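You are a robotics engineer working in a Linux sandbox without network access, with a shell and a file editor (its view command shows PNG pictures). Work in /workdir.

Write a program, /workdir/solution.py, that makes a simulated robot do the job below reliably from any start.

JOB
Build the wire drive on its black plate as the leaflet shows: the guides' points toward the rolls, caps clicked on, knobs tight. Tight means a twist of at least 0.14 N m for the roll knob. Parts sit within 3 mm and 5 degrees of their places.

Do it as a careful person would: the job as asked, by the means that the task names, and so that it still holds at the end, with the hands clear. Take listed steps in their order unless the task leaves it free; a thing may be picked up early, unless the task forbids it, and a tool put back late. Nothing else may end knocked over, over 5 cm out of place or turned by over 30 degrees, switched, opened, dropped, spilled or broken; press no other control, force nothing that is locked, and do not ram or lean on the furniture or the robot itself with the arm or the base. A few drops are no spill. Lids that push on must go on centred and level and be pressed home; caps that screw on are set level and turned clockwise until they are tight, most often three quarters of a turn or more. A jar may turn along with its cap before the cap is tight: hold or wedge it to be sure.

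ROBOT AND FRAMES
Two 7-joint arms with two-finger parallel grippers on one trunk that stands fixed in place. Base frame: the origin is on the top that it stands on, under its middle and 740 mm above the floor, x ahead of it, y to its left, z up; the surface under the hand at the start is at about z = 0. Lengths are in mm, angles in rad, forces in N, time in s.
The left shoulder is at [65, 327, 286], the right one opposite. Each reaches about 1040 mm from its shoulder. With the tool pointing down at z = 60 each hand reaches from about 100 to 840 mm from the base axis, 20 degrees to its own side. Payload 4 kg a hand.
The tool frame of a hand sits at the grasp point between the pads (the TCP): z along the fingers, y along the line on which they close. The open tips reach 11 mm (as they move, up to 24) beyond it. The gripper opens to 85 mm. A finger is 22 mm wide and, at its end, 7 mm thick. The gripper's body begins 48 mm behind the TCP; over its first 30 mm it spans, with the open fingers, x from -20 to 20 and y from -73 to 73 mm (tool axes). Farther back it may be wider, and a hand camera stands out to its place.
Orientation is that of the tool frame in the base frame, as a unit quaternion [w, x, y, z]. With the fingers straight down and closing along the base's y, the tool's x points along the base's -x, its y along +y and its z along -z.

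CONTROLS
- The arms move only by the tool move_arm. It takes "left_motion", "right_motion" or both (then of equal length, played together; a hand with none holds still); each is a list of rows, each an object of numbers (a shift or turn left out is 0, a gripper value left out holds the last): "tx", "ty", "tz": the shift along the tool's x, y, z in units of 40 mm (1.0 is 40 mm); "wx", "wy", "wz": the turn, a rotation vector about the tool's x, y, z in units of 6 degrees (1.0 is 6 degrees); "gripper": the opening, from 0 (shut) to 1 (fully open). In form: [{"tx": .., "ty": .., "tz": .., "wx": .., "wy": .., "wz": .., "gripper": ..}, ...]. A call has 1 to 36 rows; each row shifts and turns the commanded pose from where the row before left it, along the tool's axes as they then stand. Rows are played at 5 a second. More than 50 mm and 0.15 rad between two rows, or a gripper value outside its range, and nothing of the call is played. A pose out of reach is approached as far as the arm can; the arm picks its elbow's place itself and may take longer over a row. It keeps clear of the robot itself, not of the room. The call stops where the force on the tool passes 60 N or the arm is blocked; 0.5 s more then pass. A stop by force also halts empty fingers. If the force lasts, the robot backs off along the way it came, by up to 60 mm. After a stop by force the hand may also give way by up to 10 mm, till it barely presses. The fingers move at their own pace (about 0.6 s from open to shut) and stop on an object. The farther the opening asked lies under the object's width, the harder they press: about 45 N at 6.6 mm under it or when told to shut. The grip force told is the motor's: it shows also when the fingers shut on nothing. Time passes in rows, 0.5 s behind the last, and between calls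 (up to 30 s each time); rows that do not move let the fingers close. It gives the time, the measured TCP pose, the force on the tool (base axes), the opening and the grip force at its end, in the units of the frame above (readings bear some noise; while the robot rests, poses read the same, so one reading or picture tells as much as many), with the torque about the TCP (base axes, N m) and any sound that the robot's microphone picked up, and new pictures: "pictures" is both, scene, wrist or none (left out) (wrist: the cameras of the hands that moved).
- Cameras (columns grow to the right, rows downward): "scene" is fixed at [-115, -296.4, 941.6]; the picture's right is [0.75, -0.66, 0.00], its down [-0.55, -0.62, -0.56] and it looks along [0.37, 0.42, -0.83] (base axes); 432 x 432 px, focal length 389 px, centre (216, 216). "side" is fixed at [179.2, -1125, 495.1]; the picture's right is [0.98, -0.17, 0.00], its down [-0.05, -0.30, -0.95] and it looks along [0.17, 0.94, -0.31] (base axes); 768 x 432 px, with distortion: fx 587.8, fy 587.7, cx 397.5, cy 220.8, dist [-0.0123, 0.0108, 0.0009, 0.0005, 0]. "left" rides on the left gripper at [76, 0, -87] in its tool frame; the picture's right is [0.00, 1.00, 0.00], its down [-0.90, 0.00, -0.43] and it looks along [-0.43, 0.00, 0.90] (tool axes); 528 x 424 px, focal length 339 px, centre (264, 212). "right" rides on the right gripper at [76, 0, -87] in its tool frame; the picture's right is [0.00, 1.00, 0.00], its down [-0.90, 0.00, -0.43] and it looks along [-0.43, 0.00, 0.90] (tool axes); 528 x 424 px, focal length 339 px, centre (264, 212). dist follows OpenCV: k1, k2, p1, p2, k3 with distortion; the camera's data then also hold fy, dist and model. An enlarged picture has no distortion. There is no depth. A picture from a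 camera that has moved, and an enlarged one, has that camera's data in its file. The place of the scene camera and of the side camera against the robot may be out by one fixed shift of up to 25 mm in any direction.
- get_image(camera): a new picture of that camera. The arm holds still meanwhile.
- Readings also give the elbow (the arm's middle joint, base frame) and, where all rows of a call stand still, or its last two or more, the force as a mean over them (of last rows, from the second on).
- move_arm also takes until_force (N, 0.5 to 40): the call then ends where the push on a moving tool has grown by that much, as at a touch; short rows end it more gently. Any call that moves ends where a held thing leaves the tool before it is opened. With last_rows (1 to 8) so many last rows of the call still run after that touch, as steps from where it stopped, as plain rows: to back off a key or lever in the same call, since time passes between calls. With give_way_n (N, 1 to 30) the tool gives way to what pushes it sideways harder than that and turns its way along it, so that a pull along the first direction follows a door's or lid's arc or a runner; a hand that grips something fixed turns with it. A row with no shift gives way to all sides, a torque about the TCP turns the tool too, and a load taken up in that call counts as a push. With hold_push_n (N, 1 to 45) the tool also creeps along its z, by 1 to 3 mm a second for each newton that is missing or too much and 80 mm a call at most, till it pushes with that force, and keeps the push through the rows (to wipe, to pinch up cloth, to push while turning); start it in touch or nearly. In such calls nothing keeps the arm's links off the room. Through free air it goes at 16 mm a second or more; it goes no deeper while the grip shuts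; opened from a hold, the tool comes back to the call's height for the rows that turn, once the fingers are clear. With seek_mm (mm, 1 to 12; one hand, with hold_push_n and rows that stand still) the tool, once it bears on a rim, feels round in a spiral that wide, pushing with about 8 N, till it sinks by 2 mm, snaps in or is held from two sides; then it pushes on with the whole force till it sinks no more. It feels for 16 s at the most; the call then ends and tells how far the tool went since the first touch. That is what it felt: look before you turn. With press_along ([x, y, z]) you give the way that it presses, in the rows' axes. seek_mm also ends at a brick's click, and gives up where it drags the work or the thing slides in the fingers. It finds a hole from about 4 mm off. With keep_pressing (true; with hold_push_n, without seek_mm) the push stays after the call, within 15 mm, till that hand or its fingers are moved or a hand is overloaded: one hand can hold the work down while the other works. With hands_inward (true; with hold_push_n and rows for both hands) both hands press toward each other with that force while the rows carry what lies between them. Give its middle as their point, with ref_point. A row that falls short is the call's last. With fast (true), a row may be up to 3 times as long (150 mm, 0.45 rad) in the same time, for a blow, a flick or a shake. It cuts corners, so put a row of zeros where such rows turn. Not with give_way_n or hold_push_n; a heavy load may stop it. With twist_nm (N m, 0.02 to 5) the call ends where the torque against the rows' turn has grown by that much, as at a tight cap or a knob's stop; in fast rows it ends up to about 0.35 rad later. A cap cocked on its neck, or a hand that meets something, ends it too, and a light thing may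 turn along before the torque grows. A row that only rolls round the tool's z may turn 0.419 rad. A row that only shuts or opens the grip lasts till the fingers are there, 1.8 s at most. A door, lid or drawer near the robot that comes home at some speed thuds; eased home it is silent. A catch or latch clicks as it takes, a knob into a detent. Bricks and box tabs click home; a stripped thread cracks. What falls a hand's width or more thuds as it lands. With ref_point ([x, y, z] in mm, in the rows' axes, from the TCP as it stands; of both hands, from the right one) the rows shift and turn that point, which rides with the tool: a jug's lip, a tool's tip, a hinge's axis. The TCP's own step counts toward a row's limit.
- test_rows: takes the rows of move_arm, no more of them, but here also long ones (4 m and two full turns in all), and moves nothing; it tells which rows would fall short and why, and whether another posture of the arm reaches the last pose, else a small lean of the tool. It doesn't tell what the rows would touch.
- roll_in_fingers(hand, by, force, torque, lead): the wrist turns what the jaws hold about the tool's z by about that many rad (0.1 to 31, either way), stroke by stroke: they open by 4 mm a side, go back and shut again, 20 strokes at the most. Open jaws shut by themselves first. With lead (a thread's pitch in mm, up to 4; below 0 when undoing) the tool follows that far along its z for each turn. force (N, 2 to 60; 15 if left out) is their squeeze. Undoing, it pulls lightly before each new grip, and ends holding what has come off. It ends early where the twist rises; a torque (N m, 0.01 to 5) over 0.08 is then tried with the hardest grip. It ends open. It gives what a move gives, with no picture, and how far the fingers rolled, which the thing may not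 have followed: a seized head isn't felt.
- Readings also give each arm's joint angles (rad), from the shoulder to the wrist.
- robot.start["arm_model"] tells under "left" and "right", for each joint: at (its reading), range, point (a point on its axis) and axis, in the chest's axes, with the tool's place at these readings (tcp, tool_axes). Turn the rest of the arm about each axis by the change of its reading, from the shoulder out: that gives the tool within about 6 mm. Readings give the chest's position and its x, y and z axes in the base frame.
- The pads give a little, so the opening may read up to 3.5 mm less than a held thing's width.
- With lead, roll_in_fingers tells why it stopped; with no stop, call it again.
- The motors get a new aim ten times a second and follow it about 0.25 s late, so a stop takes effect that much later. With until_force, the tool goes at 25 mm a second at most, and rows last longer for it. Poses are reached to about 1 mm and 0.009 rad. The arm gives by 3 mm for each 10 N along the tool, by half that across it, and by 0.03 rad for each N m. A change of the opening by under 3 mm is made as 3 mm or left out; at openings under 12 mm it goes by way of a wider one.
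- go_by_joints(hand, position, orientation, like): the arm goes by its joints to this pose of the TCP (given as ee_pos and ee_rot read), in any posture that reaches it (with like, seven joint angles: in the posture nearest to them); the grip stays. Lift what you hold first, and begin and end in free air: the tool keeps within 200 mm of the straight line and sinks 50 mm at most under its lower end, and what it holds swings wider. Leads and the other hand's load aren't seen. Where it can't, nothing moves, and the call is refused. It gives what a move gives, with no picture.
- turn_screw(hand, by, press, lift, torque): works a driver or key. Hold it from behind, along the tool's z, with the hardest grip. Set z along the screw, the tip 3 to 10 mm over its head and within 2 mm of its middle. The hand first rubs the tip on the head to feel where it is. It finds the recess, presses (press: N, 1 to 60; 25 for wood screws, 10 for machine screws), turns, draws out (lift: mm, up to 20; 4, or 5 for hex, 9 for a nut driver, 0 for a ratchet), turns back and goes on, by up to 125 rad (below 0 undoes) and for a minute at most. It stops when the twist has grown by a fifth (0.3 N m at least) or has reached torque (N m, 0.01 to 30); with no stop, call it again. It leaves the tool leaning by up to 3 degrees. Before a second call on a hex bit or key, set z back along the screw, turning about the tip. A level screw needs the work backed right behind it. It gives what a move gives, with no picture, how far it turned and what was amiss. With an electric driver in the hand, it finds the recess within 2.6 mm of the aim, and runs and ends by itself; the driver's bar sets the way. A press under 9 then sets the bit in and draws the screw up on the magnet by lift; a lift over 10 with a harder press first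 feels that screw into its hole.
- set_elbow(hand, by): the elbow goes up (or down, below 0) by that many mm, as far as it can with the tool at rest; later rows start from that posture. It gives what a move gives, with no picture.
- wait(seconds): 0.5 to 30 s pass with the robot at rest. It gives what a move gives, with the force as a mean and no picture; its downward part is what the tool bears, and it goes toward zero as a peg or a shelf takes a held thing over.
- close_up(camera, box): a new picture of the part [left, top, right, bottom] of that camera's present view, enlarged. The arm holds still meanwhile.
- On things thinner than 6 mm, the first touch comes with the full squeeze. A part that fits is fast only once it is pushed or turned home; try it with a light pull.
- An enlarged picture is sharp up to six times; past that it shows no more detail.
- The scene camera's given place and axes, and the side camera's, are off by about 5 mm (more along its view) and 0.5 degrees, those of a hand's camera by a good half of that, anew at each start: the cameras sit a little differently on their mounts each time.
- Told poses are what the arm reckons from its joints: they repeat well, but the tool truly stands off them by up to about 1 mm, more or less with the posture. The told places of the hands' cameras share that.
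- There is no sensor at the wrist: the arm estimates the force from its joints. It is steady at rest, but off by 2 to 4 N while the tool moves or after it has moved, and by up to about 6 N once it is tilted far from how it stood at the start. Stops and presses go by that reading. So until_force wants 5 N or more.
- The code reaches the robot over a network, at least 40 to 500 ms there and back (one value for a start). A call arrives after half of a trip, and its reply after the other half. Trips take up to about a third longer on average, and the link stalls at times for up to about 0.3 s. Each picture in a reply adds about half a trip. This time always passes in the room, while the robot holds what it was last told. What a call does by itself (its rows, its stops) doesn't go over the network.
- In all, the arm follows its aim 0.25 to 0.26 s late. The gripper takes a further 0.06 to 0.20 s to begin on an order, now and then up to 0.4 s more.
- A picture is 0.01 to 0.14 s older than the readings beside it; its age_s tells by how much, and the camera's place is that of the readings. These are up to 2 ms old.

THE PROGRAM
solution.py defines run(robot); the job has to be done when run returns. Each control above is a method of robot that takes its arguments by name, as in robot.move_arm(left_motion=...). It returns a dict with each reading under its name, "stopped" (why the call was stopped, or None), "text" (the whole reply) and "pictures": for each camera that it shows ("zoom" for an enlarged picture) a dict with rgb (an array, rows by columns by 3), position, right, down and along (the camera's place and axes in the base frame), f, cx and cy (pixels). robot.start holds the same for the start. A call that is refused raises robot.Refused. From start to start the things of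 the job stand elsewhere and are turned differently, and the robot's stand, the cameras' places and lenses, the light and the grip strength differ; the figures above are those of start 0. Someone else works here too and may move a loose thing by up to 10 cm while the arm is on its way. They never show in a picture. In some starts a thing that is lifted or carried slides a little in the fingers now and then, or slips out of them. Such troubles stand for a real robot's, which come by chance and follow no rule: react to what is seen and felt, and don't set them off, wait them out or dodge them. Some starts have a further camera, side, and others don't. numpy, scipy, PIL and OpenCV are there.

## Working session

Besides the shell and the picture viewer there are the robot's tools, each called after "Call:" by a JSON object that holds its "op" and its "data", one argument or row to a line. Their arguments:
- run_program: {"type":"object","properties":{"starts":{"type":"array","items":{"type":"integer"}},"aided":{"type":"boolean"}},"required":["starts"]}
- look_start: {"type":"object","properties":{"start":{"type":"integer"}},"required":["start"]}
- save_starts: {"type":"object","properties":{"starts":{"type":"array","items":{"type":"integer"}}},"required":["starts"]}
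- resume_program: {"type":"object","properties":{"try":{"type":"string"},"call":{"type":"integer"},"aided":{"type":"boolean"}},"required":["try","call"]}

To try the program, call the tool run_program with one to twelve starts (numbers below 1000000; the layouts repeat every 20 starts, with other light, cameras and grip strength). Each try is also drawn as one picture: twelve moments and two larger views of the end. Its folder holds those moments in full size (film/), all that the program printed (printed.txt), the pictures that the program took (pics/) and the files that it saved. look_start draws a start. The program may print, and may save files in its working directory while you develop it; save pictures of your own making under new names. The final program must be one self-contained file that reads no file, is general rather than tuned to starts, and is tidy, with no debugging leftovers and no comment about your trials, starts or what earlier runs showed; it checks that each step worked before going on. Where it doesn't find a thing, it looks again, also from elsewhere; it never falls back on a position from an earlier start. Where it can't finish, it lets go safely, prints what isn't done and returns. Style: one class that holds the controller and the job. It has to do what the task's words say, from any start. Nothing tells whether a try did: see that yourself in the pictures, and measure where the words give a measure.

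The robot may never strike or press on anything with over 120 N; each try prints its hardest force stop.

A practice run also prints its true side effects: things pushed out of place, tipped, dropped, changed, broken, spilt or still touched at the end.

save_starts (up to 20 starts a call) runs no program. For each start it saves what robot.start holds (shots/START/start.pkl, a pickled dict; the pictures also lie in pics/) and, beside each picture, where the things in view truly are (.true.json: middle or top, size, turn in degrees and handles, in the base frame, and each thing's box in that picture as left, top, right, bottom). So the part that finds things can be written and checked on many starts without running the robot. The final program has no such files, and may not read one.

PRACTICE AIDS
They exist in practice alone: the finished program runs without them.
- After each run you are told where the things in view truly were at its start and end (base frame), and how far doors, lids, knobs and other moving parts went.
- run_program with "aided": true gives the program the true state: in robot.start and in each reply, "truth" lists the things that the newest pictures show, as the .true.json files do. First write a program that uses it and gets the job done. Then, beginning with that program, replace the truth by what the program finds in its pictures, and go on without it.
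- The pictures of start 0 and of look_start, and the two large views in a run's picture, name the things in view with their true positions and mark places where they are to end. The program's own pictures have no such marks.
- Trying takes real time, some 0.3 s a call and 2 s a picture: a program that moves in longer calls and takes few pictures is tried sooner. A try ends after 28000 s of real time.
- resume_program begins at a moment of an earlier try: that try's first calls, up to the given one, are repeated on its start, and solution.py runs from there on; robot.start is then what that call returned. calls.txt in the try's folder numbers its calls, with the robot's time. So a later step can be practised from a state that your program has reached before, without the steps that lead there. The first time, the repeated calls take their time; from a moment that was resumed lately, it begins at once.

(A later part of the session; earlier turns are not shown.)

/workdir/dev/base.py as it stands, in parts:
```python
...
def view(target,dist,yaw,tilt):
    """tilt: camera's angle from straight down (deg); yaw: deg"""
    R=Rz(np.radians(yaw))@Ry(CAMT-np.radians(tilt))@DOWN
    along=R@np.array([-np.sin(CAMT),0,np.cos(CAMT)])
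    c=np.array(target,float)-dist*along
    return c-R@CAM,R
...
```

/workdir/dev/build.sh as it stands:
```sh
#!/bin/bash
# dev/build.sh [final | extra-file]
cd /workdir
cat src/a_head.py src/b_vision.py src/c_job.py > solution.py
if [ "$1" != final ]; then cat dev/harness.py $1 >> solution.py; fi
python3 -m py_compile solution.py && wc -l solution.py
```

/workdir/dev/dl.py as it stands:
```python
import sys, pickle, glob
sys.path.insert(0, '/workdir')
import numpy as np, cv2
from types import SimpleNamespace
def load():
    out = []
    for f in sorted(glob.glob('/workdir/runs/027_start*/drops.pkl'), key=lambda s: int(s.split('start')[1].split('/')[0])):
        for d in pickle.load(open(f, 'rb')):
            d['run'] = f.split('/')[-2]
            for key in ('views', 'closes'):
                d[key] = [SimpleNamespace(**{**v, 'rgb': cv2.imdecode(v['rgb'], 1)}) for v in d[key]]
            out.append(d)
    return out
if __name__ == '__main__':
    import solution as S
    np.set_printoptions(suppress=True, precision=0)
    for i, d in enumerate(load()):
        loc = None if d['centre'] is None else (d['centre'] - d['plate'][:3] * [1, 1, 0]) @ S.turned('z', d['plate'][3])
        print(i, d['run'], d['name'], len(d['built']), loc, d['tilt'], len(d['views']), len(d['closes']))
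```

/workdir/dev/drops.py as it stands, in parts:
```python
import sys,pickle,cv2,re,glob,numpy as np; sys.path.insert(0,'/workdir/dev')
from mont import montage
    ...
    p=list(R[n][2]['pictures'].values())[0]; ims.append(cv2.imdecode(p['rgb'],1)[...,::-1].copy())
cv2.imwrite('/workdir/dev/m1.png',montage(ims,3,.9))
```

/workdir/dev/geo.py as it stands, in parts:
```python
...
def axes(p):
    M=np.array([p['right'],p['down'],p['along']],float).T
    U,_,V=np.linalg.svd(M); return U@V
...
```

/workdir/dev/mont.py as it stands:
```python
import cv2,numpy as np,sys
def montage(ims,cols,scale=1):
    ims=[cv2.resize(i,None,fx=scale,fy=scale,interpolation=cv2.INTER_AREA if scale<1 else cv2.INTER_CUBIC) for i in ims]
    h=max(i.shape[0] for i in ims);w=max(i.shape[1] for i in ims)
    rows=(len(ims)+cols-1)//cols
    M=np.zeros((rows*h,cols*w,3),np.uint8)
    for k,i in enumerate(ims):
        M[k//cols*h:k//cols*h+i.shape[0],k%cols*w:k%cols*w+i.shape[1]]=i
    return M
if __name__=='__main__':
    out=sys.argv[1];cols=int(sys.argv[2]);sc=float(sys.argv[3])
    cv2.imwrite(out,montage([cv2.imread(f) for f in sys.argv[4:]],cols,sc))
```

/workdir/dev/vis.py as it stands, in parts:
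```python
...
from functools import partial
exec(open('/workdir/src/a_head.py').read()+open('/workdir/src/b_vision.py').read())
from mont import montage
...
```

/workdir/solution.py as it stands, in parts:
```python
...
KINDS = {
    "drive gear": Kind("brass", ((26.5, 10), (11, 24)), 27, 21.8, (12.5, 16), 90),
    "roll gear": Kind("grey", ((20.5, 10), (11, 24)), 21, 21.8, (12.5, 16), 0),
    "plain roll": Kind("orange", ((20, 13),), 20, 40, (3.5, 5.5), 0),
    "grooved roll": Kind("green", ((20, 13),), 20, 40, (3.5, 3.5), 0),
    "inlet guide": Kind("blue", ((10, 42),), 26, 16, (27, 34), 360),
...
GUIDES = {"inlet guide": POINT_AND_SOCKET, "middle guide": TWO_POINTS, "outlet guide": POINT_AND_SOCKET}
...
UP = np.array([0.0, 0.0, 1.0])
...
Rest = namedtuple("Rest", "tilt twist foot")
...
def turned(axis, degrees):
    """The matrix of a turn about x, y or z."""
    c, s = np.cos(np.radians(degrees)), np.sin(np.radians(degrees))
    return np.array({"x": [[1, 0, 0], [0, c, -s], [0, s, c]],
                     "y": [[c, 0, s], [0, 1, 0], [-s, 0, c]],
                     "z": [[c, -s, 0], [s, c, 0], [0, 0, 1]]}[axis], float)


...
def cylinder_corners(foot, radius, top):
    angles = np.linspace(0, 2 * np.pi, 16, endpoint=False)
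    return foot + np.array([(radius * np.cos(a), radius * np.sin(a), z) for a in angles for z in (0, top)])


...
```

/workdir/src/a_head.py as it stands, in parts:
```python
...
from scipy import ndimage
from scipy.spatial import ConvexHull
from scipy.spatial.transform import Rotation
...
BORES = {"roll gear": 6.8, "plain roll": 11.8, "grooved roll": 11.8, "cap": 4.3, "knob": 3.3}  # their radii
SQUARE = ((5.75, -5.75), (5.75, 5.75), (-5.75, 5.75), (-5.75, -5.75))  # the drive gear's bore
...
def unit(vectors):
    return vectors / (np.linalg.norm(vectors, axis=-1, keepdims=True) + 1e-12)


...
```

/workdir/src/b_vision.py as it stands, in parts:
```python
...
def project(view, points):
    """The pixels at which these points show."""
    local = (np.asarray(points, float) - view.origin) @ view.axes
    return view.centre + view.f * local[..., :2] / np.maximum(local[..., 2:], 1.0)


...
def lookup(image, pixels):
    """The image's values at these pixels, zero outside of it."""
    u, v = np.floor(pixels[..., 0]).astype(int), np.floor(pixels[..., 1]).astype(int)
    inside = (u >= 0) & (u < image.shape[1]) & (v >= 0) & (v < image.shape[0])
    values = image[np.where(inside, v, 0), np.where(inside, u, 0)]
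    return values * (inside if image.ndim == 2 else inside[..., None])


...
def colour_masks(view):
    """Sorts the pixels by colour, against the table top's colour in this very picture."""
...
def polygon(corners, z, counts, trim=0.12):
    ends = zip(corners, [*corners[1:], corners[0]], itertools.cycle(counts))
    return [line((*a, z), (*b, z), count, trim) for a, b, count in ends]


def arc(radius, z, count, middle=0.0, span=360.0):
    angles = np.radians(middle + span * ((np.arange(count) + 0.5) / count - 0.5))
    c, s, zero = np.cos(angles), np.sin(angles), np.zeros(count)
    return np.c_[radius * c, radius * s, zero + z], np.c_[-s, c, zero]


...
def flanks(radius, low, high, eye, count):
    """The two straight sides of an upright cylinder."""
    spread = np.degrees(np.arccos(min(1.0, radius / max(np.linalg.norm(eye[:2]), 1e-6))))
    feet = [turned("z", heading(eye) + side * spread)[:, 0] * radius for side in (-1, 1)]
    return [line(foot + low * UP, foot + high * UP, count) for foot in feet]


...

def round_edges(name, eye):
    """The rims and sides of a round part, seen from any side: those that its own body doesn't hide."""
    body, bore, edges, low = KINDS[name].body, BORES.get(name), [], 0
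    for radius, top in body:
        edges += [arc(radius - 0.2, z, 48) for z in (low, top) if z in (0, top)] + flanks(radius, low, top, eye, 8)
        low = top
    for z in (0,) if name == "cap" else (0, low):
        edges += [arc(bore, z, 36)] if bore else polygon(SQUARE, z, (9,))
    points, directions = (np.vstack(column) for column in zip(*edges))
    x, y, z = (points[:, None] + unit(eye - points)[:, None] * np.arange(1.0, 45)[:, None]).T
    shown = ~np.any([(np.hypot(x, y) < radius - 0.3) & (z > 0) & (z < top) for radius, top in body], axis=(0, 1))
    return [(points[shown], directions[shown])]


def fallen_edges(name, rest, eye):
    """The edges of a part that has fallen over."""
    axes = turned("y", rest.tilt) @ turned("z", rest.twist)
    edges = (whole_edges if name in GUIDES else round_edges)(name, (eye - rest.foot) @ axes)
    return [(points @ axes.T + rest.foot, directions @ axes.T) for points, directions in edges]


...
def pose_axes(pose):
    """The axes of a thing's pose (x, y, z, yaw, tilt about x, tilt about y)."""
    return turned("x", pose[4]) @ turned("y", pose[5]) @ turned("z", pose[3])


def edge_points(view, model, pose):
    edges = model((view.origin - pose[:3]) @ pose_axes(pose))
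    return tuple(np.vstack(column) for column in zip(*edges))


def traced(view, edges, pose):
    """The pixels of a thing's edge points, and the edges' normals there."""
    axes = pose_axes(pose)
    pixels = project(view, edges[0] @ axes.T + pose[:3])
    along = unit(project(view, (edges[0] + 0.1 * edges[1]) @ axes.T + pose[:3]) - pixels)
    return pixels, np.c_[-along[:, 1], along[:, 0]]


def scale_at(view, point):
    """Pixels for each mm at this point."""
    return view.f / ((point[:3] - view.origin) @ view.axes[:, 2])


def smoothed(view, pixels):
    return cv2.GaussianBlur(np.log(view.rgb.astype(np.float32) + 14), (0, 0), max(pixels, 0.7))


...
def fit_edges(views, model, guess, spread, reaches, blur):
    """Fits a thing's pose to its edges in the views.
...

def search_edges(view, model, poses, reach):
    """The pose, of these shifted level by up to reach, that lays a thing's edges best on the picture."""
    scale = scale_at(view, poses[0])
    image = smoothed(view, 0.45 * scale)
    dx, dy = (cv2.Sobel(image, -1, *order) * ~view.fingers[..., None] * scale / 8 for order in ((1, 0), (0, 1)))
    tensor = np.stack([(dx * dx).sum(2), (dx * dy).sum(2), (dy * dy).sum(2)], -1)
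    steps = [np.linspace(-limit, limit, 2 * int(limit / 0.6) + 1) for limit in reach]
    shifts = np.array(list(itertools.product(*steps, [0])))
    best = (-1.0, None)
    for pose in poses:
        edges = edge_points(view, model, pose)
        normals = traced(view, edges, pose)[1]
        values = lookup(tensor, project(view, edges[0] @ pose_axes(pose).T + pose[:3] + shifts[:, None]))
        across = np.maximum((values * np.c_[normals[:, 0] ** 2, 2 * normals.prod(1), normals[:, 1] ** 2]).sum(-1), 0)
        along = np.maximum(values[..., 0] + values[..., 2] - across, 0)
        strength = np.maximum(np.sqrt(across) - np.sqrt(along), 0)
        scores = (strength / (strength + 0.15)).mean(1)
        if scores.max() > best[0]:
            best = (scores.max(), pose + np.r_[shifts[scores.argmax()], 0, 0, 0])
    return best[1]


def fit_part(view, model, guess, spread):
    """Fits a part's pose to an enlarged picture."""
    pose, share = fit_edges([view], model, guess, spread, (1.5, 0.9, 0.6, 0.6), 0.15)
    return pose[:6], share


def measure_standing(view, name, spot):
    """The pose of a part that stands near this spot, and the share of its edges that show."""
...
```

```bash
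cd /workdir; grep -h "sabotage failed" runs/029_*/log.txt | cut -c14- | sort | uniq -c; sed -i "s#runs/027_start\*/drops.pkl#runs/02[789]_start*/drops.pkl#; s#key=lambda s: int(s.split('start')\[1\].split('/')\[0\])#key=lambda s: (s.split('_start')[0], int(s.split('start')[1].split('/')[0]))#" dev/dl.py
python3 - <<'EOF'
p='/workdir/src/b_vision.py'; s=open(p).read()
old=s[s.index('def search_edges('):s.index('def fit_part(')]
new='''def edge_strengths(view, model, poses, shifts):
    """For each pose and shift: how clear an edge (0 to 1) the picture has along each of a thing's edge points."""
    scale = scale_at(view, poses[0])
    image = smoothed(view, 0.45 * scale)
    dx, dy = (cv2.Sobel(image, -1, *order) * ~view.fingers[..., None] * scale / 8 for order in ((1, 0), (0, 1)))
    tensor = np.stack([(dx * dx).sum(2), (dx * dy).sum(2), (dy * dy).sum(2)], -1)
    for pose in poses:
        edges = edge_points(view, model, pose)
        normals = traced(view, edges, pose)[1]
        values = lookup(tensor, project(view, edges[0] @ pose_axes(pose).T + pose[:3] + shifts[:, None]))
        across = np.maximum((values * np.c_[normals[:, 0] ** 2, 2 * normals.prod(1), normals[:, 1] ** 2]).sum(-1), 0)
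        along = np.maximum(values[..., 0] + values[..., 2] - across, 0)
        strength = np.maximum(np.sqrt(across) - np.sqrt(along), 0)
        yield strength / (strength + 0.15)


def search_edges(view, model, poses, reach, step=0.6):
    """The pose, of these shifted level by up to reach, that lays a thing's edges best on the picture."""
    shifts = [np.linspace(-limit, limit, 2 * int(limit / step) + 1) for limit in reach]
    shifts = np.array(list(itertools.product(*shifts, [0])))
    scores = np.array([strengths.mean(1) for strengths in edge_strengths(view, model, poses, shifts)])
    pose, shift = np.unravel_index(scores.argmax(), scores.shape)
    return poses[pose] + np.r_[shifts[shift], 0, 0, 0]


'''
s=s.replace(old,new); open(p,'w').write(s)
EOF
dev/build.sh final
cat > /tmp/e2.py <<'EOF'
import os; os.environ['OMP_NUM_THREADS']='1'; os.environ['OPENBLAS_NUM_THREADS']='1'
import sys,time; sys.path.insert(0,'/workdir/dev')
from dl import *
import solution as S
from solution import *
from multiprocessing import Pool
cv2.setNumThreads(1)
D=load()
def rest_at(name,tilt):
    body=KINDS[name].body; axes=turned('y',tilt); mid=body[-1][1]/2
    corners=np.vstack([cylinder_corners(-mid*UP,*c) for c in body])@axes.T
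    return Rest(tilt,0,-corners[:,2].min()*UP-mid*axes[:,2])
def job(a):
    i,k=a; d=D[i]; v=d['closes'][k]; rng=np.random.default_rng(i*2+k); name=d['name']
    lev=50 if d['centre'][2]>45 else 0
    spot=np.r_[d['centre'][:2]+rng.normal(0,2.5,2),lev]
    t=time.time()
    st=S.measure_standing(v,name,spot); res=[]
    for tilt in range(0,91 if name.endswith('roll') else 181,15):
        rest=rest_at(name,tilt); model=partial(fallen_edges,name,rest)
        poses=[np.r_[spot,yaw,0,0] for yaw in range(0,360 if tilt%180 else 90,8)]
        g=search_edges(v,model,poses,(10,10),0.9)
        p,sh=fit_edges([v],model,g,[2,2,4,5,5,5],(2.2,1.5,0.9,0.6,0.6),0.15); p=p[:6]
        s=next(edge_strengths(v,model,[p],np.zeros((1,3))))[0]
        axis=pose_axes(p)@turned('y',tilt)[:,2]
        centre=p[:3]+pose_axes(p)@rest.foot+KINDS[name].body[-1][1]/2*axis
        res.append(dict(t0=tilt,pose=p,share=sh,s=s,tilt=np.degrees(np.arccos(axis[2])),centre=centre,rest=rest))
    return dict(i=i,k=k,name=name,true=d['tilt'],centre=d['centre'],st=st,res=res,t=time.time()-t)
if __name__=='__main__':
    jobs=[(i,k) for i,d in enumerate(D) if d['name'] not in GUIDES and i not in(40,41) for k in range(len(d['closes']))]
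    with Pool(2) as P: R=P.map(job,jobs,1)
    pickle.dump(R,open('/tmp/R.pkl','wb')); print(len(R),np.mean([r['t'] for r in R]))
EOF
timeout 570 python3 /tmp/e2.py
cat > /tmp/e3.py <<'EOF'
import pickle,numpy as np,sys; sys.path.insert(0,'/workdir')
np.set_printoptions(suppress=True,precision=1,linewidth=200)
R=pickle.load(open('/tmp/R.pkl','rb'))
def ok(r,b):
    t=r['true']; 
    if r['name'].endswith('roll'): t=min(t,180-t); bt=min(b['tilt'],180-b['tilt'])
    else: bt=b['tilt']
    return abs(bt-t)<10 and np.linalg.norm((b['centre']-r['centre'])[:2])<3.5
F={'share':lambda b:b['share'],'mean':lambda b:b['s'].mean()}
for c in(0,.1,.15,.2,.3): F[f'sum{c}']=lambda b,c=c:(b['s']-c).sum()
F['mean*share']=lambda b:b['s'].mean()*b['share']
F['sum*share']=lambda b:b['s'].sum()*b['share']
print('any',sum(any(ok(r,b) for b in r['res']) for r in R),len(R))
for n,f in F.items():
    bad=[r for r in R if not ok(r,max(r['res'],key=f))]
    print(n,len(bad),' '.join(f"{r['i']}:{r['name'][-4:]}{r['true']}>{max(r['res'],key=f)['tilt']:.0f}" for r in bad[:22]))
EOF
python3 /tmp/e3.py
```

```text
      4 abotage failed no grip
      2 abotage failed no landing
      1 abotage failed the drive gear slipped out of the fingers
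      2 abotage failed the fingers missed the knob
      1 abotage failed the fingers missed the roll gear
      1 abotage failed the grooved roll slipped out of the fingers
      2 abotage failed the roll gear slipped out of the fingers
1458 solution.py
165 3.4847761313120524
any 163 165
share 20 9:roll0>16 9:roll0>16 10:cap180>3 10:cap180>1 18:cap180>2 18:cap180>28 22:gear0>73 33:gear0>63 50:cap180>0 50:cap180>1 51:gear0>103 51:gear0>122 57:gear0>13 57:gear0>166 58:gear56>14 59:gear20>179 71:roll0>16 80:gear90>107 81:gear90>16 83:gear180>165
mean 32 8:gear0>72 8:gear0>13 20:gear0>13 20:gear0>12 21:gear0>14 22:gear0>73 22:gear0>13 33:gear0>63 33:gear0>13 34:gear0>13 34:gear0>13 39:gear0>12 51:gear0>14 51:gear0>16 52:gear0>13 52:gear0>12 55:knob94>116 57:gear0>13 57:gear0>13 61:gear0>12 61:gear0>12 62:gear0>12
sum0 51 6:cap0>179 6:cap0>179 8:gear0>72 8:gear0>13 11:cap0>179 11:cap0>178 17:cap0>178 17:cap0>179 20:gear0>12 21:gear0>14 22:gear0>12 22:gear0>13 31:cap0>178 31:cap0>178 32:cap0>179 32:cap0>101 33:gear0>63 33:gear0>13 34:gear0>13 34:gear0>13 38:gear180>1 39:gear0>12
sum0.1 38 6:cap0>179 8:gear0>72 8:gear0>13 20:gear0>12 21:gear0>14 22:gear0>73 22:gear0>13 31:cap0>178 32:cap0>101 33:gear0>63 33:gear0>13 34:gear0>13 34:gear0>13 39:gear0>12 51:gear0>14 51:gear0>16 52:gear0>13 52:gear0>12 55:knob94>116 57:gear0>13 57:gear0>13 61:gear0>12
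sum0.15 35 8:gear0>72 8:gear0>13 20:gear0>12 21:gear0>14 22:gear0>73 22:gear0>13 32:cap0>101 33:gear0>63 33:gear0>13 34:gear0>13 34:gear0>13 39:gear0>12 51:gear0>14 51:gear0>16 52:gear0>13 52:gear0>12 55:knob94>116 57:gear0>13 57:gear0>13 61:gear0>12 61:gear0>12 62:gear0>12
sum0.2 34 8:gear0>72 8:gear0>13 20:gear0>12 21:gear0>14 22:gear0>73 22:gear0>13 33:gear0>63 33:gear0>13 34:gear0>13 34:gear0>13 39:gear0>12 51:gear0>14 51:gear0>16 52:gear0>13 52:gear0>12 55:knob94>116 57:gear0>13 57:gear0>13 61:gear0>12 61:gear0>12 62:gear0>12 64:knob94>117
sum0.3 35 8:gear0>72 8:gear0>13 20:gear0>13 20:gear0>12 21:gear0>14 22:gear0>73 22:gear0>13 33:gear0>63 33:gear0>13 34:gear0>13 34:gear0>13 39:gear0>12 51:gear0>14 51:gear0>16 52:gear0>13 52:gear0>12 55:knob94>116 57:gear0>13 57:gear0>13 61:gear0>12 61:gear0>12 62:gear0>12
mean*share 22 8:gear0>72 8:gear0>13 10:cap180>1 20:gear0>12 21:gear0>14 22:gear0>73 33:gear0>63 33:gear0>13 34:gear0>13 51:gear0>103 51:gear0>107 52:gear0>13 57:gear0>13 57:gear0>13 62:gear0>12 66:gear0>12 66:gear0>13 67:gear0>13 70:gear0>14 80:gear90>107 83:gear180>165 86:gear0>179
sum*share 21 8:gear0>13 20:gear0>12 21:gear0>14 22:gear0>73 33:gear0>63 33:gear0>13 34:gear0>13 51:gear0>14 51:gear0>107 52:gear0>13 57:gear0>13 57:gear0>13 62:gear0>12 64:knob94>117 66:gear0>12 66:gear0>13 70:gear0>14 77:knob93>63 80:gear90>107 83:gear180>165 90:knob93>64
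```

```bash
cd /workdir; cat > /tmp/e4.py <<'EOF'
import sys; sys.path.insert(0,'/workdir/dev')
exec(open('/tmp/e3.py').read().split("F={")[0])
from dl import *
from solution import *
from mont import montage
D=load(); f=eval('lambda b:'+sys.argv[1]); ims=[]
for r in R:
    b=max(r['res'],key=f)
    good=[x for x in r['res'] if ok(r,x)]
    if not ok(r,b) and not (r['true']==0 and b['tilt']<20):
        g=max(good,key=f) if good else None
        print(r['i'],r['name'],r['true'],'st %.2f'%r['st'][1],'best t0 %d t %.0f z %.1f f %.2f sh %.2f'%(b['t0'],b['tilt'],b['pose'][2],f(b),b['share']), g and 'good t0 %d t %.0f z %.1f f %.2f sh %.2f'%(g['t0'],g['tilt'],g['pose'][2],f(g),g['share']))
        v=D[r['i']]['closes'][r['k']]; im=v.rgb[...,::-1].copy()
        for x,c in ((b,(255,0,255)),(g,(0,255,0))):
            if x:
                m=partial(fallen_edges,r['name'],x['rest'])
                for q in traced(v,edge_points(v,m,x['pose']),x['pose'])[0]: cv2.circle(im,(int(q[0]),int(q[1])),2,c,-1)
        cv2.putText(im,f"{r['i']} {r['true']} -> {b['tilt']:.0f}",(5,25),0,0.9,(255,255,0),2); ims.append(im)
cv2.imwrite('/workdir/dev/m1.png',montage(ims[:15],5,.65))
for n in KINDS:
    a=[r['st'][1] for r in R if r['name']==n and (r['true']==0 or n.endswith('roll') and r['true']==180)]; b=[r['st'][1] for r in R if r['name']==n and not(r['true']==0 or n.endswith('roll') and r['true']==180)]
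    if a or b: print(n,'upright',np.sort(a)[:5].round(2).tolist(),'fallen',np.sort(b)[-6:].round(2).tolist())
EOF
python3 /tmp/e4.py "(b['s']-0.2).sum()"
```

```text
8 roll gear 0 st 0.86 best t0 75 t 72 z 1.0 f 35.93 sh 0.64 good t0 0 t 3 z 0.1 f 27.89 sh 0.75
22 roll gear 0 st 0.86 best t0 75 t 73 z 2.0 f 38.48 sh 0.70 good t0 0 t 0 z -2.4 f 25.71 sh 0.67
33 roll gear 0 st 0.83 best t0 60 t 63 z 49.8 f 59.23 sh 0.81 good t0 0 t 2 z 49.5 f 38.97 sh 0.69
55 knob 94 st 0.70 best t0 120 t 116 z -1.0 f 65.69 sh 0.73 good t0 90 t 93 z -2.4 f 64.40 sh 0.80
64 knob 94 st 0.54 best t0 120 t 117 z -1.4 f 65.98 sh 0.62 good t0 90 t 91 z -2.0 f 46.66 sh 0.78
77 knob 93 st 0.79 best t0 60 t 63 z -2.0 f 58.82 sh 0.73 good t0 90 t 92 z -2.5 f 52.42 sh 0.87
80 drive gear 90 st 0.75 best t0 105 t 107 z 1.2 f 40.62 sh 0.79 good t0 90 t 90 z -0.6 f 36.77 sh 0.68
83 roll gear 180 st 0.44 best t0 165 t 165 z 0.8 f 20.04 sh 0.56 good t0 180 t 180 z 0.3 f 11.79 sh 0.43
83 roll gear 180 st 0.49 best t0 30 t 31 z -0.3 f 19.74 sh 0.37 good t0 180 t 179 z -1.2 f 14.98 sh 0.64
90 knob 93 st 0.68 best t0 60 t 64 z -2.3 f 67.32 sh 0.70 good t0 90 t 91 z -2.1 f 48.70 sh 0.81
100 knob 93 st 0.61 best t0 60 t 63 z -2.9 f 63.05 sh 0.60 good t0 105 t 102 z -1.3 f 54.85 sh 0.61
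drive gear upright [0.98, 1.0] fallen [0.52, 0.52, 0.52, 0.59, 0.7, 0.75]
roll gear upright [0.57, 0.58, 0.8, 0.83, 0.83] fallen [0.7, 0.7, 0.72, 0.74, 0.75, 0.76]
plain roll upright [0.83, 0.83, 0.85, 0.87, 0.9] fallen [0.44, 0.45, 0.46, 0.62, 0.79, 0.81]
grooved roll upright [0.93, 0.94, 0.98, 0.98, 0.98] fallen [0.48, 0.53, 0.54, 0.62, 0.62, 0.62]
cap upright [0.98, 0.99, 1.0, 1.0, 1.0] fallen [0.94, 0.95, 0.99, 0.99, 0.99, 1.0]
knob upright [0.75, 0.85, 0.94, 0.98, 0.99] fallen [0.7, 0.7, 0.71, 0.75, 0.78, 0.79]
```

View /workdir/dev/m1.png

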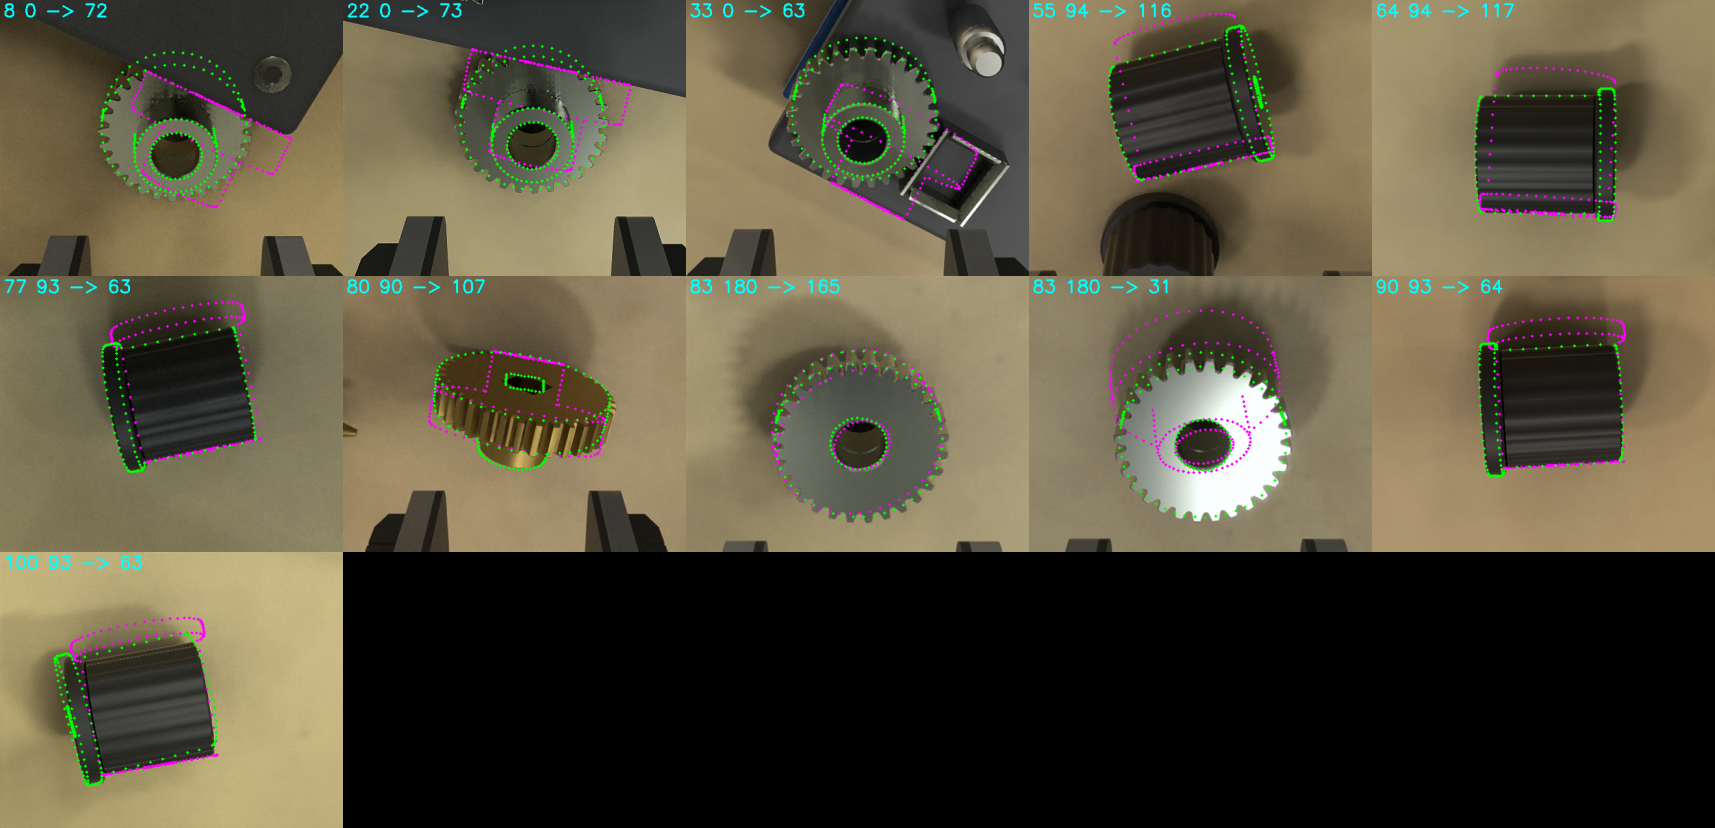

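```bash
cd /workdir; python3 - <<'EOF'
p='/workdir/src/b_vision.py'; s=open(p).read()
old=s[s.index('def round_edges('):s.index('def fallen_edges(')]
new='''def round_edges(name, eye):
    """The rims and sides of a round part from any side: what its body doesn't hide, evenly spread as they show."""
    body, bore, edges, low = KINDS[name].body, BORES.get(name), [], 0
    for radius, top in body:
        edges += [arc(radius - 0.3, z, int(6 * radius)) for z in (low, top) if z in (0, top)]
        edges += flanks(radius, low, top, eye, top - low)
        low = top
    for z in (0,) if name == "cap" else (0, low):
        edges += [arc(bore, z, 60)] if bore else polygon(SQUARE, z, (12,))
    points, directions = (np.vstack(column) for column in zip(*edges))
    rays = unit(eye - points)
    x, y, z = (points[:, None] + rays[:, None] * np.arange(1.0, 45, 2)[:, None]).T
    hidden = np.any([(np.hypot(x, y) < radius - 0.4) & (z > 0) & (z < top) for radius, top in body], axis=(0, 1))
    crowded = np.tril(rays @ rays.T > np.cos(0.7 / np.linalg.norm(eye)), -1) & ~hidden
    shown = ~hidden & (np.arange(len(points)) % (1 + crowded.sum(1) + crowded.sum(0)) == 0)
    return [(points[shown], directions[shown])]


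'''
new=new.replace('''    crowded = np.tril(rays @ rays.T > np.cos(0.7 / np.linalg.norm(eye)), -1) & ~hidden
    shown = ~hidden & (np.arange(len(points)) % (1 + crowded.sum(1) + crowded.sum(0)) == 0)
    return [(points[shown], directions[shown])]
''','''    cells = np.round(rays[~hidden] @ null_space([eye]) * np.linalg.norm(eye) / 1.5)
    spread = np.unique(cells, axis=0, return_index=True)[1]
    return [(points[~hidden][spread], directions[~hidden][spread])]
''')
s=s.replace(old,new); open(p,'w').write(s)
p='/workdir/src/a_head.py'; s=open(p).read()
s=s.replace("from scipy.spatial import ConvexHull","from scipy.linalg import null_space\nfrom scipy.spatial import ConvexHull"); open(p,'w').write(s)
EOF
dev/build.sh final; timeout 570 python3 /tmp/e2.py; python3 /tmp/e3.py;python3 /tmp/e4.py "(b['s']-0.15).sum()"
```

```text
1463 solution.py
165 3.9733639500357887
any 156 165
share 41 8:gear0>13 8:gear0>46 9:roll0>15 10:cap180>1 15:roll31>18 18:cap180>3 19:knob94>120 20:gear0>166 20:gear0>12 33:gear0>151 33:gear0>179 34:gear0>165 38:gear180>164 38:gear180>167 39:gear0>151 50:cap180>0 51:gear0>77 51:gear0>120 52:gear0>179 57:gear0>166 57:gear0>167 58:gear56>75
mean 39 0:gear0>13 8:gear0>72 8:gear0>13 20:gear0>13 20:gear0>12 21:gear0>13 21:gear0>13 22:gear0>73 22:gear0>13 33:gear0>151 33:gear0>16 34:gear0>13 34:gear0>13 38:gear180>164 38:gear180>167 39:gear0>12 39:gear0>12 51:gear0>15 51:gear0>14 52:gear0>12 52:gear0>12 57:gear0>13
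sum0 39 0:gear0>13 7:gear90>0 8:gear0>13 11:cap0>177 20:gear0>13 20:gear0>12 21:gear0>13 22:gear0>13 22:gear0>13 34:gear0>13 34:gear0>13 38:gear180>30 38:gear180>16 39:gear0>12 51:gear0>15 51:gear0>14 52:gear0>12 52:gear0>12 57:gear0>13 58:gear56>1 59:gear20>30 59:gear20>2
sum0.1 35 0:gear0>13 8:gear0>13 20:gear0>13 20:gear0>12 21:gear0>13 22:gear0>13 22:gear0>13 34:gear0>13 34:gear0>13 38:gear180>30 38:gear180>167 39:gear0>12 51:gear0>15 51:gear0>14 52:gear0>12 52:gear0>12 57:gear0>13 58:gear56>1 59:gear20>30 59:gear20>2 61:gear0>3 62:gear0>13
sum0.15 36 0:gear0>13 8:gear0>13 20:gear0>13 20:gear0>12 21:gear0>13 22:gear0>13 22:gear0>13 34:gear0>13 34:gear0>13 38:gear180>30 38:gear180>167 39:gear0>12 39:gear0>12 51:gear0>15 51:gear0>14 52:gear0>12 52:gear0>12 57:gear0>13 58:gear56>1 59:gear20>30 59:gear20>2 61:gear0>3
sum0.2 36 0:gear0>13 8:gear0>13 8:gear0>13 20:gear0>13 20:gear0>12 21:gear0>13 22:gear0>13 22:gear0>13 34:gear0>13 34:gear0>13 38:gear180>151 38:gear180>167 39:gear0>12 39:gear0>12 51:gear0>15 51:gear0>14 52:gear0>12 52:gear0>12 57:gear0>13 58:gear56>1 59:gear20>30 59:gear20>2
sum0.3 36 0:gear0>13 8:gear0>72 8:gear0>13 20:gear0>13 20:gear0>12 21:gear0>13 21:gear0>13 22:gear0>13 22:gear0>13 34:gear0>13 34:gear0>13 38:gear180>164 38:gear180>167 39:gear0>12 39:gear0>12 51:gear0>15 51:gear0>14 52:gear0>12 52:gear0>12 57:gear0>13 59:gear20>30 59:gear20>2
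mean*share 35 8:gear0>13 8:gear0>13 19:knob94>120 20:gear0>179 20:gear0>12 22:gear0>73 22:gear0>13 33:gear0>151 33:gear0>179 34:gear0>13 38:gear180>164 38:gear180>167 39:gear0>151 51:gear0>77 51:gear0>120 52:gear0>12 52:gear0>12 57:gear0>13 59:gear20>30 59:gear20>2 61:gear0>178 61:gear0>180
sum*share 28 8:gear0>13 19:knob94>120 20:gear0>12 22:gear0>13 22:gear0>13 34:gear0>13 38:gear180>167 39:gear0>12 51:gear0>15 51:gear0>14 52:gear0>12 52:gear0>12 57:gear0>13 58:gear56>1 59:gear20>30 59:gear20>2 61:gear0>3 62:gear0>13 66:gear0>12 67:gear0>11 70:gear0>14 70:gear0>14
38 drive gear 180 st 0.59 best t0 30 t 30 z 0.0 f 29.53 sh 0.49 good t0 180 t 180 z 0.2 f 25.56 sh 0.64
38 drive gear 180 st 0.52 best t0 165 t 167 z -1.7 f 30.12 sh 0.66 good t0 180 t 179 z -0.4 f 19.25 sh 0.54
58 roll gear 56 st 0.59 best t0 0 t 1 z -2.5 f 38.93 sh 0.69 good t0 60 t 59 z 0.2 f 32.50 sh 0.77
59 roll gear 20 st 0.69 best t0 30 t 30 z -1.7 f 40.73 sh 0.65 good t0 15 t 17 z 0.9 f 39.12 sh 0.65
59 roll gear 20 st 0.69 best t0 0 t 2 z 0.7 f 48.58 sh 0.69 good t0 15 t 17 z 1.8 f 44.42 sh 0.65
64 knob 94 st 0.54 best t0 120 t 121 z -1.0 f 38.84 sh 0.63 good t0 90 t 92 z -1.5 f 38.64 sh 0.83
72 drive gear 180 st 0.52 best t0 165 t 168 z -1.0 f 29.65 sh 0.60 good t0 180 t 178 z 0.5 f 15.50 sh 0.66
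72 drive gear 180 st 0.52 best t0 165 t 167 z -1.0 f 30.50 sh 0.56 good t0 180 t 179 z -1.0 f 18.07 sh 0.59
83 roll gear 180 st 0.44 best t0 165 t 165 z -0.2 f 21.16 sh 0.54 good t0 180 t 179 z -0.7 f 16.45 sh 0.51
83 roll gear 180 st 0.49 best t0 165 t 166 z -1.4 f 24.90 sh 0.56 good t0 180 t 180 z -1.0 f 16.83 sh 0.50
90 knob 93 st 0.68 best t0 45 t 49 z -2.6 f 45.86 sh 0.62 good t0 90 t 91 z -2.0 f 42.87 sh 0.82
94 roll gear 90 st 0.40 best t0 90 t 91 z -1.2 f 30.93 sh 0.79 None
drive gear upright [0.98, 1.0] fallen [0.52, 0.52, 0.52, 0.59, 0.7, 0.75]
roll gear upright [0.57, 0.58, 0.8, 0.83, 0.83] fallen [0.7, 0.7, 0.72, 0.74, 0.75, 0.76]
plain roll upright [0.83, 0.83, 0.85, 0.87, 0.9] fallen [0.44, 0.45, 0.46, 0.62, 0.79, 0.81]
grooved roll upright [0.93, 0.94, 0.98, 0.98, 0.98] fallen [0.48, 0.53, 0.54, 0.62, 0.62, 0.62]
cap upright [0.98, 0.99, 1.0, 1.0, 1.0] fallen [0.94, 0.95, 0.99, 0.99, 0.99, 1.0]
knob upright [0.75, 0.85, 0.94, 0.98, 0.99] fallen [0.7, 0.7, 0.71, 0.75, 0.78, 0.79]
```

```bash
cd /workdir; python3 - <<'EOF'
p='/workdir/src/b_vision.py'; s=open(p).read()
s=s.replace('''        edges += [arc(radius - 0.3, z, int(6 * radius)) for z in (low, top) if z in (0, top)]
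''','''        rim = radius - (2.8 if radius > 20 else 0.3)  # of teeth, the roots show best
        edges += [arc(rim, z, int(6 * radius)) for z in (low, top)]
''')
s=s.replace('''    hidden = np.any([(np.hypot(x, y) < radius - 0.4) & (z > 0) & (z < top) for radius, top in body], axis=(0, 1))
''','''    hidden = np.any([(np.hypot(x, y) < radius - (2.9 if radius > 20 else 0.4)) & (z > 0) & (z < top) for radius, top in body], axis=(0, 1))
''')
open(p,'w').write(s)
EOF
dev/build.sh final; timeout 570 python3 /tmp/e2.py; cat >> /tmp/e3.py <<'EOF'
print()
for pen in (1,.85,.7,0.01):
  for n,f in F.items():
    if n not in('sum0.1','sum0.15','sum*share'): continue
    g=lambda b:f(b)*(1 if min(abs(b['tilt']-t) for t in(0,91,180))<6 else pen)
    bad=[r for r in R if not ok(r,max(r['res'],key=g))]
    print(pen,n,len(bad),' '.join(f"{r['i']}:{r['name'][-4:]}{r['true']}>{max(r['res'],key=g)['tilt']:.0f}" for r in bad[:16]))
EOF
python3 /tmp/e3.py | grep -A20 -e '^$' -e '^any' | grep -v -e '^s' -e '^m';python3 /tmp/e4.py "(b['s']-0.1).sum()*b['share']"
```

```text
1464 solution.py
165 4.7869109731732
any 159 165

1 sum0.1 36 0:gear0>13 7:gear90>46 7:gear90>15 8:gear0>13 22:gear0>15 33:gear0>13 34:gear0>12 38:gear180>31 39:gear0>11 39:gear0>14 51:gear0>14 51:gear0>14 52:gear0>13 57:gear0>13 57:gear0>14 58:gear56>74
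1 sum0.15 32 7:gear90>46 7:gear90>15 8:gear0>13 22:gear0>15 33:gear0>13 34:gear0>12 39:gear0>11 39:gear0>14 51:gear0>14 51:gear0>14 52:gear0>13 57:gear0>13 57:gear0>14 58:gear56>74 59:gear20>3 61:gear0>13
1 sum*share 32 7:gear90>46 7:gear90>46 19:knob94>120 22:gear0>15 33:gear0>13 33:gear0>13 34:gear0>12 39:gear0>11 39:gear0>14 51:gear0>14 51:gear0>14 52:gear0>13 57:gear0>13 57:gear0>14 58:gear56>14 58:gear56>1
0.85 sum0.1 17 7:gear90>1 7:gear90>1 33:gear0>13 51:gear0>14 51:gear0>14 57:gear0>14 58:gear56>1 59:gear20>3 61:gear0>13 61:gear0>14 82:gear90>2 83:gear180>14 83:gear180>164 87:gear18>3 94:gear90>1 94:gear90>90
0.85 sum0.15 16 7:gear90>89 7:gear90>15 33:gear0>13 51:gear0>14 51:gear0>14 57:gear0>14 58:gear56>1 59:gear20>3 61:gear0>13 61:gear0>14 83:gear180>14 83:gear180>164 87:gear18>3 94:gear90>33 94:gear90>90 96:gear90>2
0.85 sum*share 19 7:gear90>1 7:gear90>1 19:knob94>1 51:gear0>14 51:gear0>14 57:gear0>13 57:gear0>14 58:gear56>14 58:gear56>1 59:gear20>3 61:gear0>13 61:gear0>14 82:gear90>1 83:gear180>105 83:gear180>0 87:gear18>3
0.7 sum0.1 16 7:gear90>1 7:gear90>1 15:roll31>3 51:gear0>2 51:gear0>2 58:gear56>1 59:gear20>2 59:gear20>3 61:gear0>13 82:gear90>2 83:gear180>89 83:gear180>0 87:gear18>3 94:gear90>1 94:gear90>90 96:gear90>2
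0.7 sum0.15 14 7:gear90>89 15:roll31>3 51:gear0>2 51:gear0>2 58:gear56>1 59:gear20>2 59:gear20>3 61:gear0>13 83:gear180>89 83:gear180>164 87:gear18>3 94:gear90>1 94:gear90>90 96:gear90>2
0.7 sum*share 18 7:gear90>1 7:gear90>1 19:knob94>1 51:gear0>14 51:gear0>14 58:gear56>0 58:gear56>1 59:gear20>2 59:gear20>3 61:gear0>0 82:gear90>1 83:gear180>89 83:gear180>0 87:gear18>0 87:gear18>3 94:gear90>1
0.01 sum0.1 22 7:gear90>1 7:gear90>1 15:roll31>3 15:roll31>3 27:roll174>89 51:gear0>2 51:gear0>2 58:gear56>0 58:gear56>1 59:gear20>2 59:gear20>3 61:gear0>0 82:gear90>2 83:gear180>89 83:gear180>0 87:gear18>0
0.01 sum0.15 20 7:gear90>89 15:roll31>3 15:roll31>3 27:roll174>89 51:gear0>2 51:gear0>2 58:gear56>89 58:gear56>1 59:gear20>2 59:gear20>3 61:gear0>0 83:gear180>89 83:gear180>0 87:gear18>0 87:gear18>3 94:gear90>1
0.01 sum*share 23 7:gear90>1 7:gear90>1 15:roll31>3 15:roll31>3 19:knob94>1 27:roll174>89 51:gear0>2 51:gear0>2 58:gear56>0 58:gear56>1 59:gear20>2 59:gear20>3 61:gear0>0 82:gear90>1 83:gear180>89 83:gear180>0
7 roll gear 90 st 0.62 best t0 45 t 46 z -0.9 f 27.93 sh 0.69 None
7 roll gear 90 st 0.59 best t0 15 t 15 z -1.2 f 28.46 sh 0.65 good t0 90 t 92 z -0.8 f 26.49 sh 0.75
19 knob 94 st 0.75 best t0 120 t 120 z -0.7 f 32.55 sh 0.74 good t0 90 t 90 z -1.1 f 28.56 sh 0.60
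58 roll gear 56 st 0.59 best t0 75 t 74 z -0.4 f 28.57 sh 0.65 good t0 60 t 60 z 0.4 f 25.21 sh 0.64
59 roll gear 20 st 0.69 best t0 0 t 3 z 2.4 f 38.17 sh 0.67 None
82 roll gear 90 st 0.74 best t0 135 t 134 z -1.3 f 26.63 sh 0.74 good t0 90 t 92 z -0.3 f 24.29 sh 0.65
83 roll gear 180 st 0.44 best t0 105 t 105 z 0.3 f 9.17 sh 0.46 good t0 180 t 178 z 1.5 f 6.42 sh 0.34
83 roll gear 180 st 0.49 best t0 165 t 164 z 0.1 f 13.86 sh 0.37 good t0 180 t 179 z -0.1 f 9.09 sh 0.36
87 roll gear 18 st 0.76 best t0 0 t 3 z 0.7 f 24.50 sh 0.57 good t0 15 t 13 z -1.9 f 21.41 sh 0.52
94 roll gear 90 st 0.66 best t0 30 t 33 z -3.3 f 21.12 sh 0.60 good t0 90 t 90 z -0.0 f 8.04 sh 0.45
94 roll gear 90 st 0.40 best t0 90 t 90 z -1.7 f 32.83 sh 0.74 None
96 roll gear 90 st 0.72 best t0 0 t 2 z -0.2 f 35.54 sh 0.70 good t0 90 t 92 z -0.6 f 32.01 sh 0.69
drive gear upright [0.98, 1.0] fallen [0.52, 0.52, 0.52, 0.59, 0.7, 0.75]
roll gear upright [0.57, 0.58, 0.8, 0.83, 0.83] fallen [0.7, 0.7, 0.72, 0.74, 0.75, 0.76]
plain roll upright [0.83, 0.83, 0.85, 0.87, 0.9] fallen [0.44, 0.45, 0.46, 0.62, 0.79, 0.81]
grooved roll upright [0.93, 0.94, 0.98, 0.98, 0.98] fallen [0.48, 0.53, 0.54, 0.62, 0.62, 0.62]
cap upright [0.98, 0.99, 1.0, 1.0, 1.0] fallen [0.94, 0.95, 0.99, 0.99, 0.99, 1.0]
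knob upright [0.75, 0.85, 0.94, 0.98, 0.99] fallen [0.7, 0.7, 0.71, 0.75, 0.78, 0.79]
```

```bash
cd /workdir; python3 - <<'EOF'
p='/workdir/src/b_vision.py'; s=open(p).read()
s=s.replace('''        rim = radius - (2.8 if radius > 20 else 0.3)  # of teeth, the roots show best
        edges += [arc(rim, z, int(6 * radius)) for z in (low, top)]
''','''        edges += [arc(radius - 0.3, z, int(6 * radius)) for z in (low, top) if z in (0, top)]
''')
s=s.replace("(2.9 if radius > 20 else 0.4)","0.4")
open(p,'w').write(s)
EOF
dev/build.sh final; cat > /tmp/m.py <<'EOF'
import sys; sys.path.insert(0,'/workdir/dev')
from dl import *
from solution import *
from mont import montage
D=load()
ims=[]
for i in [7,8,33,21,38,51,58,59,80,82,83,87,94,96,19,64,90,44]:
    d=D[i]; v=d['closes'][0]
    w=SimpleNamespace(rgb=cv2.resize(v.rgb,None,fx=1/3,fy=1/3,interpolation=cv2.INTER_AREA))
    c=colour_masks(w); m=getattr(c,KINDS[d['name']].colour)
    im=v.rgb[...,::-1].copy(); mm=cv2.resize(m.astype(np.uint8),im.shape[1::-1],interpolation=0)
    cv2.drawContours(im,cv2.findContours(mm,cv2.RETR_LIST,cv2.CHAIN_APPROX_NONE)[0],-1,(0,0,255),2)
    cv2.putText(im,f"{i} {d['name']} {d['tilt']}",(5,25),0,0.9,(255,255,0),2)
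    ims.append(im)
cv2.imwrite('/workdir/dev/m1.png',montage(ims,6,.55))
EOF
python3 /tmp/m.py
```

```text
1463 solution.py
```

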